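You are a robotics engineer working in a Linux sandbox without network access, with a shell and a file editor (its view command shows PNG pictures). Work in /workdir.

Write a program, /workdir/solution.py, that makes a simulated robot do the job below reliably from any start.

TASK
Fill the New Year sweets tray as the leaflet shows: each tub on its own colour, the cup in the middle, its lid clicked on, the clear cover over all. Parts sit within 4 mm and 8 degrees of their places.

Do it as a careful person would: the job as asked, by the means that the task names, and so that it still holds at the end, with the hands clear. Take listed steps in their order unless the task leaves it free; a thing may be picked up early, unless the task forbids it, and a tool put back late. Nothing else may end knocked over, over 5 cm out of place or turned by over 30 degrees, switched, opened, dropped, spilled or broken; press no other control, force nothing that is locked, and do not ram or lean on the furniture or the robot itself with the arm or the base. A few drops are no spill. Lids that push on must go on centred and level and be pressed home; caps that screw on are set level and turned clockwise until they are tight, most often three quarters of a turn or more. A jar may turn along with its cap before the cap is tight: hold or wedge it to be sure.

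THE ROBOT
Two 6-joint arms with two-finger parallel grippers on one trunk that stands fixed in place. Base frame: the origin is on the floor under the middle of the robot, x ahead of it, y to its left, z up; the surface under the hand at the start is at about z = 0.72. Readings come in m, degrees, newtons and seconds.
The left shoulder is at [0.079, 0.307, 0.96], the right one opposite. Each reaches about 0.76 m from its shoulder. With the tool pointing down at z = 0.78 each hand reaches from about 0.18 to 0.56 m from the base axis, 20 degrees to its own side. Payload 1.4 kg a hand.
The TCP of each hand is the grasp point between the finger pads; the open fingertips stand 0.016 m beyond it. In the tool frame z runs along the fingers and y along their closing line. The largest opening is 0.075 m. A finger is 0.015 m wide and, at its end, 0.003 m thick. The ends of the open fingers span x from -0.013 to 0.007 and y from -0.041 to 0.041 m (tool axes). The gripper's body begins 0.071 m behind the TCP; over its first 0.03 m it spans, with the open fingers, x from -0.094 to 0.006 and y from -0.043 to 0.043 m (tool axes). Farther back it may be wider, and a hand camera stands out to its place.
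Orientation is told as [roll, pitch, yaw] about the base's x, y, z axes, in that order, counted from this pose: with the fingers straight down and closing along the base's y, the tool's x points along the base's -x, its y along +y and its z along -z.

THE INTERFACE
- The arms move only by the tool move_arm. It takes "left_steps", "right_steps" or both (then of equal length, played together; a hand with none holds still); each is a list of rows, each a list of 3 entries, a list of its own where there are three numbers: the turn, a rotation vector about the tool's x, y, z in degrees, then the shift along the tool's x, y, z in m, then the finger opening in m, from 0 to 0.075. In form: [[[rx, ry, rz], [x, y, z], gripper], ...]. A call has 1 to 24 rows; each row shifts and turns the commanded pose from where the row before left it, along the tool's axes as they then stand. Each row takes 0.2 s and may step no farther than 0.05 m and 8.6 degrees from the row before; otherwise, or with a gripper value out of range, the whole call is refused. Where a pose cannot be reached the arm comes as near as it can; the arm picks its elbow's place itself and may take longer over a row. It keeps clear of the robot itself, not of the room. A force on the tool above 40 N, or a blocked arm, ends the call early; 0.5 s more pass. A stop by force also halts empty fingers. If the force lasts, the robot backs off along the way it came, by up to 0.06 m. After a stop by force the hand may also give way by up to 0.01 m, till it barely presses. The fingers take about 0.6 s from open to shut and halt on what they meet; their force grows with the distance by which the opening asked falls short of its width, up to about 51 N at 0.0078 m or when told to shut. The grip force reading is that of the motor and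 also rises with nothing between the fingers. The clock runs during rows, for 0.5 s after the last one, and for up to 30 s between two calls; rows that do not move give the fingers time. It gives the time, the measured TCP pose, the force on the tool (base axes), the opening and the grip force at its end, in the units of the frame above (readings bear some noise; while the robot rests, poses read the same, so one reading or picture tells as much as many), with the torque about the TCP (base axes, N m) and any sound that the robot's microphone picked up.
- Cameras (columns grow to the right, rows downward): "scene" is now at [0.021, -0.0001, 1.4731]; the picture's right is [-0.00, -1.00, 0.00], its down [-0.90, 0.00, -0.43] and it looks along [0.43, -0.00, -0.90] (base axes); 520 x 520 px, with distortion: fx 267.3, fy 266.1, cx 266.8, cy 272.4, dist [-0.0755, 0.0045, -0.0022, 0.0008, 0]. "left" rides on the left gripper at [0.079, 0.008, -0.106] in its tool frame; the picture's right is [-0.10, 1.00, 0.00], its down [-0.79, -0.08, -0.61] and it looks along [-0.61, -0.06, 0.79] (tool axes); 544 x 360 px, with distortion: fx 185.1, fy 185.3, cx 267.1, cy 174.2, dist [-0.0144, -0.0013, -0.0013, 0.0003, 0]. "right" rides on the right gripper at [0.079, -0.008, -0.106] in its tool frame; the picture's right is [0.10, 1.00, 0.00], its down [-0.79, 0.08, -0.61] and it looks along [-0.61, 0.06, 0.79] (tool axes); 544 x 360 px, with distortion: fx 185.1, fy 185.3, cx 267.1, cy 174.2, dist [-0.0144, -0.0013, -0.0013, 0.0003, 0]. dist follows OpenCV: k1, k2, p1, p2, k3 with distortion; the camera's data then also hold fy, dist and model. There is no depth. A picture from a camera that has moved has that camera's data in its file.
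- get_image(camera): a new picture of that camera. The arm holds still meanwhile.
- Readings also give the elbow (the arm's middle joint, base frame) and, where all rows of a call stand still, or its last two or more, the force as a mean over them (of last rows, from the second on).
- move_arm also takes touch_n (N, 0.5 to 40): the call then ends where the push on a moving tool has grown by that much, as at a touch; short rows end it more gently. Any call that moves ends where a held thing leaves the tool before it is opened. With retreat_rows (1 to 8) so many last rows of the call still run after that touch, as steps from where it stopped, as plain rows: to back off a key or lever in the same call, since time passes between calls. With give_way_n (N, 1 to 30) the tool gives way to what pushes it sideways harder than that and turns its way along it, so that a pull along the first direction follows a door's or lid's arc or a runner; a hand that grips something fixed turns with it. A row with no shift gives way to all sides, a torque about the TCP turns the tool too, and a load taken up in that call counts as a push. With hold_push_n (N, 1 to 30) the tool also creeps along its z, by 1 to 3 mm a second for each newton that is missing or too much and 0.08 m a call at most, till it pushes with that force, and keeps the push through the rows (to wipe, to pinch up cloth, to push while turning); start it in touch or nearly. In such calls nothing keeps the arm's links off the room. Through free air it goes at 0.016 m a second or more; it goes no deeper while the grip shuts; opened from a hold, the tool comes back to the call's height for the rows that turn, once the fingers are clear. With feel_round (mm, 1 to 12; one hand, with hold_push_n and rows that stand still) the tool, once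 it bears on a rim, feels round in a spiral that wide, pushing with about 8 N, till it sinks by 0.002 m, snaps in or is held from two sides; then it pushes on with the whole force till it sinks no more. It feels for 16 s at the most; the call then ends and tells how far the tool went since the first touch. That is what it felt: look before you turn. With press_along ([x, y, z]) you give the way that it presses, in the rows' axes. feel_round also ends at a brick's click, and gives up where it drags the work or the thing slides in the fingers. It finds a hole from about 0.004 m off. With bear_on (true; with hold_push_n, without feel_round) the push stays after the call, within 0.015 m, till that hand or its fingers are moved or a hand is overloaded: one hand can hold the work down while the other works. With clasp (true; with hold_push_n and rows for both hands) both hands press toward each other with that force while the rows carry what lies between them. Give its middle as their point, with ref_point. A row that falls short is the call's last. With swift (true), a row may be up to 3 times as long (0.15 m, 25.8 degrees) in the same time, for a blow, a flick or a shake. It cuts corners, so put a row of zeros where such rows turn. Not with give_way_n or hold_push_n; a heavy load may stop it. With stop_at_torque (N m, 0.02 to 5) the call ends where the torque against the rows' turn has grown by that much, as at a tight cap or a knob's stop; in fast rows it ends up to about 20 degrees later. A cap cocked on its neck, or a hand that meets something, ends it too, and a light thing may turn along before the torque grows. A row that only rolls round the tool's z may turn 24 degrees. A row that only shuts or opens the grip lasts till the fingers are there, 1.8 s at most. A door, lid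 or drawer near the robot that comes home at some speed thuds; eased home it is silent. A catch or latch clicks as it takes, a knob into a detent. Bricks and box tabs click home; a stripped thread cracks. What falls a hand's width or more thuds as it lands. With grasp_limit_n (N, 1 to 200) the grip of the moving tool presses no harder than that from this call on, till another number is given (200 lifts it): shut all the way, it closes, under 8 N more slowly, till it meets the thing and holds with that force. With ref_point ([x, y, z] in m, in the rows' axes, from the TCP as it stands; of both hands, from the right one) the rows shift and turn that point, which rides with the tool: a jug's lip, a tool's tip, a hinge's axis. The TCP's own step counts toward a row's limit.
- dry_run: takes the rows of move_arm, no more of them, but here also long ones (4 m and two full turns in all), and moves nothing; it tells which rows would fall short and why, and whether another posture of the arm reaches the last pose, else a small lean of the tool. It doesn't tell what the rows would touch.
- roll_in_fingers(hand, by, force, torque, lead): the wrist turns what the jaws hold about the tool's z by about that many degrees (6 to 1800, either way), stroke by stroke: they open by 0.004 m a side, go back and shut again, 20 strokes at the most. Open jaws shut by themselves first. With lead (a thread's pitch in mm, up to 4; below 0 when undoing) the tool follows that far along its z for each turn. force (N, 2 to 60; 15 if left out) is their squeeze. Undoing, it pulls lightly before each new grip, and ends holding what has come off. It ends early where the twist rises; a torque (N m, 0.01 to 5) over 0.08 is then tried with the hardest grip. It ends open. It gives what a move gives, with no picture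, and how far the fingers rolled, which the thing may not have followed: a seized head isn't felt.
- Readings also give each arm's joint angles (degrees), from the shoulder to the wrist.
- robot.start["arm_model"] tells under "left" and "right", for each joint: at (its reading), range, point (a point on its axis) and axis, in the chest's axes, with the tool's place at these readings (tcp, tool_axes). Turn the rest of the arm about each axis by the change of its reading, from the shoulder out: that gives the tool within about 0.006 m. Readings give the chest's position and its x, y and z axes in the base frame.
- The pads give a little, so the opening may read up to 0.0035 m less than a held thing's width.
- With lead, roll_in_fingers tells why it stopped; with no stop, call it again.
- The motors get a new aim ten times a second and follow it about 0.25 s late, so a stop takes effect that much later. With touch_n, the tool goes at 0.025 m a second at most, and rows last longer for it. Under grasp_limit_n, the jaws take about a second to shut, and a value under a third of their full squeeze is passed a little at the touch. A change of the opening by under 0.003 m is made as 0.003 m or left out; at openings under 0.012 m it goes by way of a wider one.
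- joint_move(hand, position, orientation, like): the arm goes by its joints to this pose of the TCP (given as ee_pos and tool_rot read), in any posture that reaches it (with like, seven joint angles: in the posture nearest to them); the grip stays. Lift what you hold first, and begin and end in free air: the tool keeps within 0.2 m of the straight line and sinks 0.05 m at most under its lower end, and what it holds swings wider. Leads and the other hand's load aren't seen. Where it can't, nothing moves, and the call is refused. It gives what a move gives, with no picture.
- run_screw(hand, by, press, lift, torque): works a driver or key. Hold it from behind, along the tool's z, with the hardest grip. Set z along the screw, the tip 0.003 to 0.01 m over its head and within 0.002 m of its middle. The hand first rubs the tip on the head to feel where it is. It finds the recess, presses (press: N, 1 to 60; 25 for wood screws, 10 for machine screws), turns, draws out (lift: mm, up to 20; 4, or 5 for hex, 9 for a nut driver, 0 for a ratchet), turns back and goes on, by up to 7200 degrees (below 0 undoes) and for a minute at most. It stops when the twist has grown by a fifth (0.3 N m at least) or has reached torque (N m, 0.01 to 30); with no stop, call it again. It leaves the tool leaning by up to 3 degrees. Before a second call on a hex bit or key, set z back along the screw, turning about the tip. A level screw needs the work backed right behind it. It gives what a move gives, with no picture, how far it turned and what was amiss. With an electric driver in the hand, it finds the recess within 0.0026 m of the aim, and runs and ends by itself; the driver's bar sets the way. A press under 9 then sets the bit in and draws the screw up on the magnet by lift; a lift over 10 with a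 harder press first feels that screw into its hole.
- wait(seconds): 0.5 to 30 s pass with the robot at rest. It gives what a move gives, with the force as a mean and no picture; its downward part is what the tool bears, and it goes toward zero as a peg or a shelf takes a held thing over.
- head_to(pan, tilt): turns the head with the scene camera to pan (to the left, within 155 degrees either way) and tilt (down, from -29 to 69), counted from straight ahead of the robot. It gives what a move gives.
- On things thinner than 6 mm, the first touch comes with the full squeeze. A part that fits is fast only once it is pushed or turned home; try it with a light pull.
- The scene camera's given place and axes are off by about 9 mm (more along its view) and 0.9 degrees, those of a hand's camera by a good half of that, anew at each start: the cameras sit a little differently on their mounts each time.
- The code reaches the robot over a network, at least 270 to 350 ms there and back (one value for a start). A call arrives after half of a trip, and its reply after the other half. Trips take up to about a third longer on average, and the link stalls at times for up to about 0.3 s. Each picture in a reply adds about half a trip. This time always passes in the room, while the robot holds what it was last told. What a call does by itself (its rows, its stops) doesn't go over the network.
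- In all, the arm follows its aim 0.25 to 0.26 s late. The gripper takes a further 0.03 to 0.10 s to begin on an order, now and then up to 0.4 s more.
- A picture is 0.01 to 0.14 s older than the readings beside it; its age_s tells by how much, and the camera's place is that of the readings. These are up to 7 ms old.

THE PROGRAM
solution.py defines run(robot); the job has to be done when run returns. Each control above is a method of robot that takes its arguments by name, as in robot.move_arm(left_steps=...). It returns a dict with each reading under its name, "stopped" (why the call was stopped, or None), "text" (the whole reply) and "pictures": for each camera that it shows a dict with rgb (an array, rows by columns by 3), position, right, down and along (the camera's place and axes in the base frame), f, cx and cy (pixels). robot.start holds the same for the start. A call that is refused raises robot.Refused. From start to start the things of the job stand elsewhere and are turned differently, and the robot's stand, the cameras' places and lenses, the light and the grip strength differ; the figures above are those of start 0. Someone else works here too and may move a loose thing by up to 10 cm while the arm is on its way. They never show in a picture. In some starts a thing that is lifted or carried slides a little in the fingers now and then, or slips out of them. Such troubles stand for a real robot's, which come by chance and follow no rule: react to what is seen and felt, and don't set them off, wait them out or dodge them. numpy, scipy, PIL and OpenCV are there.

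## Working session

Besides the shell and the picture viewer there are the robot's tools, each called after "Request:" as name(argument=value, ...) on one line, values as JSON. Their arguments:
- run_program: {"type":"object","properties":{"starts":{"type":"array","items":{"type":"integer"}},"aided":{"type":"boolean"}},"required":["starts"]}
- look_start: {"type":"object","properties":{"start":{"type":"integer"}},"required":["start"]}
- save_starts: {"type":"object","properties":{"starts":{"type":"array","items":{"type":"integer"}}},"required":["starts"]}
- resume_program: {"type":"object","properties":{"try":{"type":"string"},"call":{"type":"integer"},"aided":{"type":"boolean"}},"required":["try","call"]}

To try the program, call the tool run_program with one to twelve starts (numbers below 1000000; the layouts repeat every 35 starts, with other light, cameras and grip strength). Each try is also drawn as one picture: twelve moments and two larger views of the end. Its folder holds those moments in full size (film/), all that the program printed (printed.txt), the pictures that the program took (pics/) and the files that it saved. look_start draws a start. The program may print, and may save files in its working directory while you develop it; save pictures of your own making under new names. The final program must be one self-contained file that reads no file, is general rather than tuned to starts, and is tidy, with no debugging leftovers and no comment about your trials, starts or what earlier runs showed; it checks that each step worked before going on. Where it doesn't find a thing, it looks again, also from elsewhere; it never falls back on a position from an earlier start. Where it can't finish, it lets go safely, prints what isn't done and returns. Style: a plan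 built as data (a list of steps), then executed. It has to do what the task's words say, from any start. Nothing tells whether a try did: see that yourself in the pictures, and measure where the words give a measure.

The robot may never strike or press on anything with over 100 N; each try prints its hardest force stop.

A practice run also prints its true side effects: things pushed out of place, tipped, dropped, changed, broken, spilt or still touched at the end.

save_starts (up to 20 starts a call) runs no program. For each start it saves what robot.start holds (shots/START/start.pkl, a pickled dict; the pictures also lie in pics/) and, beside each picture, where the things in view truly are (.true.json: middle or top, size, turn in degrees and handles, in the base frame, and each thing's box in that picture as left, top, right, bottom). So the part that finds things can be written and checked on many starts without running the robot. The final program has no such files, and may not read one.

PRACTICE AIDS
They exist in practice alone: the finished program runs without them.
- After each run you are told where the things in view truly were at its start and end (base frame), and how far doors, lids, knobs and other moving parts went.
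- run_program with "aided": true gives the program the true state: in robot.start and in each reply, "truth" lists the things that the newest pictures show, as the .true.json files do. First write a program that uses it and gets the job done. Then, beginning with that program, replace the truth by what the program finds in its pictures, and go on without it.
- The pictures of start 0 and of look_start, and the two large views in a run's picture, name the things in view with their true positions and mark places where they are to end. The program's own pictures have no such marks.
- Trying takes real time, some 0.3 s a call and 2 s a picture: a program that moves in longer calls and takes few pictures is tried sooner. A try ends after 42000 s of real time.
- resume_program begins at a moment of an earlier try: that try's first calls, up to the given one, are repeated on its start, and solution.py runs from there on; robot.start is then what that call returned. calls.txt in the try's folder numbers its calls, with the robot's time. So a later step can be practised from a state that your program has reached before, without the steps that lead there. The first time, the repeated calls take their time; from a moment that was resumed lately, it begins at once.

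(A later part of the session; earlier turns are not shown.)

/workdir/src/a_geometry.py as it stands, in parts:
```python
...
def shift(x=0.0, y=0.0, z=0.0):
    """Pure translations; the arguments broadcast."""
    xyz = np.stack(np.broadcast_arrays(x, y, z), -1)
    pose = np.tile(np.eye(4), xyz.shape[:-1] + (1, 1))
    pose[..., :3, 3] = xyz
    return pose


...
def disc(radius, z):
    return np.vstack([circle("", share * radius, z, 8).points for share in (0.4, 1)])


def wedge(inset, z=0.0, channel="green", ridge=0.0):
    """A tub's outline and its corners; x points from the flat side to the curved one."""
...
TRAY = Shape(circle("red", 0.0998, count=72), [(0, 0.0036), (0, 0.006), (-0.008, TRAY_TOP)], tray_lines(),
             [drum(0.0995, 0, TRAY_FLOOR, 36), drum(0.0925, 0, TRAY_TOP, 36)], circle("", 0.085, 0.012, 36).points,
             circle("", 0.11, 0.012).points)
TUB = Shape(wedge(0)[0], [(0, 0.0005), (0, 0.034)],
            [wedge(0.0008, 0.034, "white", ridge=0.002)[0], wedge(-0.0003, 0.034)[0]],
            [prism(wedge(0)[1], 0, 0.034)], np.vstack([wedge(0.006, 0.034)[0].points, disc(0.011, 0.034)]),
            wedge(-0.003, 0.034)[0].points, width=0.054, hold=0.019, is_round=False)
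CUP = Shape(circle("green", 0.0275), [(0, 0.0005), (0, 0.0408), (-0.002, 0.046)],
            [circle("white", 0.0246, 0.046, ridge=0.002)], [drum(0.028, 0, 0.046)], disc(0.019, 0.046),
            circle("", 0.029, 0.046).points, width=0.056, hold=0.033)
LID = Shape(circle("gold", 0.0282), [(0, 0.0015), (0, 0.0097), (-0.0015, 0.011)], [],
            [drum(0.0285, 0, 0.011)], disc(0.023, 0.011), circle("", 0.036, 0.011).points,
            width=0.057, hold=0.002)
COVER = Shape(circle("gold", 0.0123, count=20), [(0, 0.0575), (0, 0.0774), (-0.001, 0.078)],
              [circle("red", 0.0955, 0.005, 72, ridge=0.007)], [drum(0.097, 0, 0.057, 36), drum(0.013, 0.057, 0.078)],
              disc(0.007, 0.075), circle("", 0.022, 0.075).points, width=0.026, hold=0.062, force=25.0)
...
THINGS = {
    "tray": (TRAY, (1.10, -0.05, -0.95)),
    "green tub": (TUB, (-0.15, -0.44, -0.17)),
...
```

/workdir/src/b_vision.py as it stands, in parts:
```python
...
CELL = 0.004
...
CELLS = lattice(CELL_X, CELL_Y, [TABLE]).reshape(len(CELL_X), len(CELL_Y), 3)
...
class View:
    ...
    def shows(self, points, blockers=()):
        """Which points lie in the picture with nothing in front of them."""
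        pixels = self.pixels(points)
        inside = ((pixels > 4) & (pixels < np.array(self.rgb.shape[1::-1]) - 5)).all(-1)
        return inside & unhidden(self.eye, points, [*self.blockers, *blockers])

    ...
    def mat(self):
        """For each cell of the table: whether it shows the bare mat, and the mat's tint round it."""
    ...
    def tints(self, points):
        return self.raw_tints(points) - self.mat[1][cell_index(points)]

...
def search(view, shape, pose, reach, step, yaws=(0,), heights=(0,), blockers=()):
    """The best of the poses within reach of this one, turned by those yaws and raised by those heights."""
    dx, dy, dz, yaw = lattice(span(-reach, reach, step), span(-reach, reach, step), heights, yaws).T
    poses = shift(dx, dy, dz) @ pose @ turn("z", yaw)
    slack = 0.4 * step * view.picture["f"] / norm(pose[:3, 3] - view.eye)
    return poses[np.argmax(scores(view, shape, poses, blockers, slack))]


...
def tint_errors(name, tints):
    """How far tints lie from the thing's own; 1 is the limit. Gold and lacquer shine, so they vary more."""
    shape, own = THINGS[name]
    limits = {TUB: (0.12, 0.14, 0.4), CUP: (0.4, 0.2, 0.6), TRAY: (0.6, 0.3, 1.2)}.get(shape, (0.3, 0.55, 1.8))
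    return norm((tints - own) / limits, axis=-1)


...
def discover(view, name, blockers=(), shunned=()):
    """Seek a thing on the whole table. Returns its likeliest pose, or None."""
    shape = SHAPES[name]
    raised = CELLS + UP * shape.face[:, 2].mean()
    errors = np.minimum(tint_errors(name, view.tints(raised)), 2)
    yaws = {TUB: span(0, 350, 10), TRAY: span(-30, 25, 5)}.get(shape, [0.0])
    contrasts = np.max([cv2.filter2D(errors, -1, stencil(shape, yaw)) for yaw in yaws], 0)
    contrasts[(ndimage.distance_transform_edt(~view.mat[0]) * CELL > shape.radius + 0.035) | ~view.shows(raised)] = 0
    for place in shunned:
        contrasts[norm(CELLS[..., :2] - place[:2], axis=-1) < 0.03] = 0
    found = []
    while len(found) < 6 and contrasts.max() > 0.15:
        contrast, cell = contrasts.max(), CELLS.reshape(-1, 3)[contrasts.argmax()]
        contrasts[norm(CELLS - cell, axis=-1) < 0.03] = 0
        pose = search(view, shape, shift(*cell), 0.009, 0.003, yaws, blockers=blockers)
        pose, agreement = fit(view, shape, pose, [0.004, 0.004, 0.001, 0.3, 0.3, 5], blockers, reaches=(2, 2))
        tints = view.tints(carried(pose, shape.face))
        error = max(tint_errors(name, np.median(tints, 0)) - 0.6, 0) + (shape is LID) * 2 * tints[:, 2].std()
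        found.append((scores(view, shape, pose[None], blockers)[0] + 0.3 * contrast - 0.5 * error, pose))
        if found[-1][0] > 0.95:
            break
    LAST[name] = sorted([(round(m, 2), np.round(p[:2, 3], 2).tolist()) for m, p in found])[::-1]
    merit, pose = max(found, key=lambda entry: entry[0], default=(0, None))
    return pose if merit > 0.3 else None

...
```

```bash
cd /workdir && python - <<'E'
s=open('src/a_geometry.py').read()
s=s.replace("np.vstack([wedge(0.006, 0.034)[0].points, disc(0.011, 0.034)])","np.vstack([wedge(0.009, 0.034)[1], disc(0.01, 0.034)])")
s=s.replace("disc(0.019, 0.046)","disc(0.017, 0.046)")
i=s.index('    "tray": (TRAY'); j=s.index('}\nSHAPES')
s=s[:i]+'''    "tray": (TRAY, (1.20, -0.10, -0.75)),
    "green tub": (TUB, (-0.17, -0.46, -0.08)),
    "pink tub": (TUB, (0.20, 0.03, 0.50)),
    "orange tub": (TUB, (0.42, -0.41, 0.08)),
    "white tub": (TUB, (0.04, -0.08, 0.48)),
    "brown tub": (TUB, (0.26, -0.15, -0.16)),
    "yellow tub": (TUB, (0.11, -0.55, 0.33)),
    "cup": (CUP, (1.06, -0.08, -0.50)),
    "lid": (LID, (0.23, -0.93, -0.15)),
    "cover": (COVER, (0.26, -0.92, -0.19)),
'''+s[j:]
open('src/a_geometry.py','w').write(s)
s=open('src/b_vision.py').read()
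s=s.replace("TUB: (0.12, 0.14, 0.4)","TUB: (0.12, 0.13, 0.3)")
s=s.replace('''    errors = np.minimum(tint_errors(name, view.tints(raised)), 2)
''','''    errors = np.minimum(tint_errors(name, view.tints(raised)), 1.6)
    on_mat = cv2.GaussianBlur(view.mat[0] * 1.0, (0, 0), (shape.radius + 0.01) / CELL)
''')
s=s.replace('''    contrasts[(ndimage.distance_transform_edt(~view.mat[0]) * CELL > shape.radius + 0.035) | ~view.shows(raised)] = 0
''','''    contrasts *= np.minimum(on_mat / 0.3, 1) * view.shows(raised)
''')
open('src/b_vision.py','w').write(s)
E
time OMP_NUM_THREADS=1 timeout 550 python t7.py
```

```text
6 brown tub [((0.72), [0.57, -0.19]), ((0.43), [0.57, -0.2])]; white tub [((0.83), [0.46, -0.19]), ((0.8), [0.45, -0.2])]
7 green tub [((0.82), [0.57, -0.27]), ((0.33), [0.58, -0.26])]; white tub [((0.64), [0.43, 0.49]), ((0.6), [0.49, -0.3])]
10 white tub [((0.71), [0.41, -0.23]), ((0.65), [0.4, -0.21])]
14 lid [((0.55), [0.56, -0.43]), ((0.29), [0.34, -0.33])]
15 white tub [((0.72), [0.52, -0.16]), ((0.64), [0.53, -0.15])]
20 white tub [((0.76), [0.51, -0.23]), ((0.63), [0.52, -0.23])]
23 white tub [((0.77), [0.52, -0.4]), ((0.51), [0.44, -0.33])]
25 lid [((0.72), [0.54, -0.45]), ((0.41), [0.57, -0.36])]
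26 lid [((0.5), [0.53, -0.33]), ((0.4), [0.27, -0.1])]
27 pink tub [((0.54), [0.46, -0.24]), ((0.25), [0.44, -0.23])]; lid [((0.71), [0.29, -0.16]), ((0.41), [0.42, -0.09])]
tray 29 [[0.85, 1.11, 1.21], [0.0, 0.0, 0.0], [0.85, 1.11, 1.21]]
orange tub 35 [[0.63, 0.97, 1.09], [0.0, 0.0, 0.61], [0.14, 0.97, 1.09]]
pink tub 34 [[0.78, 1.02, 1.19], [0.0, 0.0, 0.41], [0.43, 1.02, 1.19]]
green tub 34 [[0.87, 1.0, 1.18], [0.0, 0.0, 0.0], [0.87, 1.0, 1.18]]
brown tub 32 [[0.77, 0.92, 1.13], [0.0, 0.0, 0.41], [0.39, 0.82, 1.13]]
white tub 21 [[0.72, 0.98, 1.19], [0.0, 0.0, 0.66], [0.13, 0.98, 1.19]]
cup 34 [[0.87, 1.15, 1.28], [0.0, 0.0, 0.28], [0.64, 1.15, 1.28]]
cover 20 [[0.84, 1.04, 1.24], [0.0, 0.0, 0.51], [0.41, 1.04, 1.24]]
lid 15 [[0.55, 1.24, 1.35], [0.0, 0.0, 0.78], [0.1, 1.24, 1.35]]
yellow tub 16 [[0.79, 0.92, 1.19], [0.0, 0.0, 0.44], [0.41, 0.88, 1.19]]
real	0m58.387s
user	1m42.599s
sys	0m0.504s
```

```bash
cd /workdir && python - <<'E'
s=open('src/b_vision.py').read()
s=s.replace("search(view, shape, shift(*cell), 0.009, 0.003, yaws, blockers=blockers)","search(view, shape, shift(*cell), 0.0175, 0.0035, yaws, blockers=blockers)")
s=s.replace("found[-1][0] > 0.95","found[-1][0] > 0.85").replace("len(found) < 6","len(found) < 5")
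s=s.replace("contrasts[norm(CELLS - cell, axis=-1) < 0.03] = 0","contrasts[norm(CELLS - cell, axis=-1) < 0.035] = 0")
open('src/b_vision.py','w').write(s)
E
time OMP_NUM_THREADS=1 timeout 550 python t7.py
```

```text
6 brown tub [((0.72), [0.57, -0.19]), ((0.43), [0.57, -0.2])]; white tub [((0.86), [0.45, -0.19])]
7 green tub [((0.82), [0.57, -0.27])]
14 lid [((0.54), [0.56, -0.43]), ((0.3), [0.34, -0.33])]
15 white tub [((0.7), [0.52, -0.16]), ((0.68), [0.53, -0.15])]
20 white tub [((0.76), [0.51, -0.23]), ((0.63), [0.62, -0.17])]
23 white tub [((0.77), [0.52, -0.4]), ((0.66), [0.43, -0.35])]
25 lid [((0.72), [0.54, -0.45]), ((0.47), [0.58, -0.35])]
26 lid [((0.5), [0.53, -0.33]), ((0.48), [0.41, -0.52])]
27 pink tub [((0.54), [0.46, -0.24]), ((0.19), [0.56, 0.06])]; lid [((0.71), [0.29, -0.16]), ((0.57), [0.6, -0.33])]
34 white tub [((0.76), [0.46, -0.37]), ((0.6), [0.44, 0.31])]
tray 29 [[0.85, 1.11, 1.21], [0.0, 0.0, 0.0], [0.85, 1.11, 1.21]]
orange tub 35 [[0.62, 0.97, 1.09], [0.0, 0.0, 0.61], [0.13, 0.97, 1.09]]
pink tub 34 [[0.77, 1.02, 1.19], [0.0, 0.0, 0.39], [0.45, 1.02, 1.19]]
green tub 34 [[0.87, 1.0, 1.18], [0.0, 0.0, 0.0], [0.87, 1.0, 1.18]]
brown tub 32 [[0.77, 0.92, 1.13], [0.0, 0.0, 0.42], [0.38, 0.92, 1.13]]
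white tub 21 [[0.84, 0.98, 1.19], [0.0, 0.0, 0.6], [0.34, 0.98, 1.19]]
cup 34 [[0.86, 1.15, 1.29], [0.0, 0.0, 0.0], [0.86, 1.15, 1.29]]
cover 19 [[0.84, 1.05, 1.24], [0.0, 0.0, 0.43], [0.41, 1.05, 1.24]]
lid 15 [[0.56, 1.24, 1.35], [0.0, 0.0, 0.78], [0.08, 1.24, 1.35]]
yellow tub 16 [[0.79, 0.92, 1.19], [0.0, 0.0, 0.0], [0.79, 0.92, 1.19]]
real	1m21.460s
user	2m22.995s
sys	0m0.545s
```

```bash
cd /workdir
python - <<'E'
import pickle,numpy as np
d=pickle.load(open('shots/0/start.pkl','rb'))
print([ (j['at'],j['range']) for j in d['arm_model']['left']['joints']] if 'joints' in d['arm_model']['left'] else d['arm_model']['left'])
print(list(d.keys())); print({k:v for k,v in d['pictures']['left'].items() if k!='rgb'})
C=[pickle.load(open(f'shots/{s}/start.pkl','rb')) for s in range(35)]
print(np.ptp([c['chest position'] for c in C],axis=0),np.ptp([c['chest axes'] for c in C],axis=0).max())
E
cat solution.py; cat runs/007_start1/printed.txt | head -40
```

```text
{'at': [-21.96, 6.73, 0.0, 108.59, 64.77, 90.87, -21.95], 'range': [[-148.0, 173.0], [-88.0, 118.0], [0.0, 0.0], [2.0, 175.0], [-88.0, 88.0], [2.0, 178.0], [-118.0, 118.0]], 'point': [[0.06, 0.3, -0.0409], [0.0786, 0.3075, 0.0], [0.0786, 0.3075, 0.0], [0.1072, 0.319, 0.2622], [0.3364, 0.4115, 0.2117], [0.373, 0.4262, 0.1376], [0.3361, 0.4119, 0.1024]], 'axis': [[0.0, 0.0, -1.0], [-0.374, 0.9274, 0.0], [0.0, 0.0, 0.0], [-0.374, 0.9274, 0.0], [-0.374, 0.9274, 0.0], [0.9274, 0.374, -0.0014], [0.007, -0.0136, 0.9999]], 'slides': [False, False, False, False, False, False, False], 'tcp': [0.2912, 0.4137, -0.0283], 'tool_axes': [[-1.0, -0.0003, 0.007], [-0.0002, 0.9999, 0.0136], [-0.007, 0.0136, -0.9999]]}
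['stopped', 'text', 't', 'left_ee_pos', 'left_tool_rot', 'left_contact_force', 'left_torque', 'left_opening', 'left_grip_force', 'left_joint angles', 'left_elbow', 'right_ee_pos', 'right_tool_rot', 'right_contact_force', 'right_torque', 'right_opening', 'right_grip_force', 'right_joint angles', 'right_elbow', 'chest position', 'chest axes', 'head pan, tilt', 'pictures', 'arm_model']
{'position': array([0.2125, 0.4215, 1.0386]), 'right': array([0.0979, 0.9951, 0.0122]), 'down': array([ 0.7914, -0.0853,  0.6053]), 'along': array([ 0.6034, -0.0496, -0.7959]), 'f': 185.1, 'cx': 267.1, 'cy': 174.2, 'fy': 185.3, 'dist': array([-0.0144, -0.0013, -0.0013,  0.0003,  0.    ]), 'model': 'radial', 'age_s': 0.044}
[0.0005 0.0004 0.0004] 0.0004
import sys; sys.path.insert(0,'/workdir')
from explib import *
def run(robot):
    L=Arm(robot,'left'); L.go([0.17,0.47,0.93],toolR(50))
    A=Arm(robot,'right'); A.go([0.35,-0.15,0.93],toolR(0)); out=[]
    for y in (-0.02,-0.2,-0.42):
      for z in (0.74,0.78,0.82,0.86):
        for yaw,lean in ((0,0),(0,20),(0,-15),(80,0),(-50,0)):
            p,R=A.p,A.R; T=toolR(yaw,lean); q=np.array([0.34,y,z])
            rows=[[np.degrees(Rot.from_matrix(R.T@T).as_rotvec()).tolist(),(R.T@(q-p)).tolist(),0.07]]+[[[0,0,0],(T.T@[-0.008,0,0]).tolist(),0.07]]*23
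            r=robot.dry_run(right_steps=rows); out.append((y,z,yaw,lean,r['text'][:600]))
    pickle.dump(out,open('probe.pkl','wb')); print(out[0])
   err [2.7 1.9 2.4] [ 0.2 -0.4 -0.1] ["row 1 (row 1: the arm would meet the robot's body; short by 0.005 m and 0.0 degrees)"]
   err [ 2.7  1.9 22.4] [ 0.2 -0.4 -0.1] ["row 1 (row 1: the arm would meet the robot's body; short by 0.022 m and 0.0 degrees)"]
   err [ 2.7  1.9 22.4] [ 0.2 -0.4 -0.1] ["row 1 (row 1: the arm would meet the robot's body; short by 0.023 m and 0.0 degrees)"]
   err [ 2.7  1.9 22.4] [ 0.2 -0.4 -0.1] ["row 1 (row 1: the arm would meet the robot's body; short by 0.023 m and 0.0 degrees)"]
grip cmd [ 0.264  -0.1892  0.7567] at [0.2649, -0.1889, 0.7776] [-0.3, -15.9, 32.5] F [0.7, 0.0, 0.0] g 0.0 0.1 {}
   TRUE kumq ([0.26, -0.193, 0.737], 121.0, 0)
(array([38.59850533, 59.71664382, 52.87893191, 55.57690821, 99.29203578,
       37.63391938]), np.float64(0.48653750936553836))
== offset [0, 0]
   err [0.5 1.1 0.2] [ 0.1 -0.1  0.2] []
   TRUE kumq ([0.26, -0.193, 0.737], 121.0, 0)
STOP stopped in row 3 (right hand): the force on the tool changed by as much as was asked; the commanded pose now lies on the row's line, as far along as the tool got
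touch cmd [0.4621 0.0265 0.7806] at [0.4621, 0.0265, 0.7806] [0.9, -16.1, 1.1] F [-0.2, -1.3, -0.1] g 0.0 0.2 {}
[0.46127775 0.0212616  0.77729163] [('stopped', "stopped in row 3 (right hand): the force on the tool changed by as much as was asked; the commanded pose now lies on the row's line, as far along as the tool got"), ('t', 27.9), ('head pan, tilt', [10.1, 64.3])]
   TRUE kumq ([0.26, -0.193, 0.737], 121.0, 0)
   TRUE lacq ([0.46, 0.08, 0.729], -90.0, 0)
== offset [0.002, 0]
   err [ 0.3 -0.1 -0.1] [-0.1  0.2 -0.2] []
   TRUE kumq ([0.26, -0.193, 0.737], 121.0, 0)
STOP stopped in row 2 (right hand): the force on the tool changed by as much as was asked; the commanded pose now lies on the row's line, as far along as the tool got
touch cmd [0.4619 0.0239 0.7808] at [0.4619, 0.0239, 0.7808] [0.4, -15.4, 1.0] F [0.5, 1.5, -0.1] g 0.0 0.0 {}
[0.46106649 0.01868638 0.77753972] [('stopped', "stopped in row 2 (right hand): the force on the tool changed by as much as was asked; the commanded pose now lies on the row's line, as far along as the tool got"), ('t', 34.6), ('head pan, tilt', [10.1, 64.3])]
   TRUE kumq ([0.26, -0.193, 0.737], 121.0, 0)
   TRUE lacq ([0.46, 0.08, 0.729], -90.0, 0)
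== offset [0, 0.0025]
   err [-0.2  0.4  1.6] [ 0.  -0.  -0.1] []
   TRUE kumq ([0.26, -0.193, 0.737], 121.0, 0)
STOP stopped in row 2 (right hand): the force on the tool changed by as much as was asked; the commanded pose now lies on the row's line, as far along as the tool got
touch cmd [0.4601 0.0281 0.7845] at [0.4601, 0.0281, 0.7845] [0.5, -15.7, 1.0] F [-1.7, -1.4, 0.0] g 0.0 0.0 {}
[0.45934111 0.02288818 0.78121959] [('stopped', "stopped in row 2 (right hand): the force on the tool changed by as much as was asked; the commanded pose now lies on the row's line, as far along as the tool got"), ('t', 41.3), ('head pan, tilt', [10.1, 64.3])]
   TRUE kumq ([0.26, -0.193, 0.737], 121.0, 0)
   TRUE lacq ([0.46, 0.08, 0.729], -90.0, 0)
== offset [0, -0.0025]
   err [-1.2  0.8  1.3] [ 0.1 -0.2  0.4] []
   TRUE kumq ([0.26, -0.193, 0.737], 121.0, 0)
STOP stopped in row 2 (right hand): the force on the tool changed by as much as was asked; the commanded pose now lies on the row's line, as far along as the tool got
touch cmd [0.4622 0.0228 0.7869] at [0.4622, 0.0228, 0.7869] [0.8, -16.0, 1.1] F [-1.1, 0.0, 0.4] g 0.0 0.0 {}
[0.46136151 0.01759929 0.78360364] [('stopped', "stopped in row 2 (right hand): the force on the tool changed by as much as was asked; the commanded pose now lies on the row's line, as far along as the tool got"), ('t', 48.2), ('head pan, tilt', [10.1, 64.3])]
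   TRUE kumq ([0.26, -0.193, 0.737], 121.0, 0)
   TRUE lacq ([0.46, 0.08, 0.729], -90.0, 0)
```

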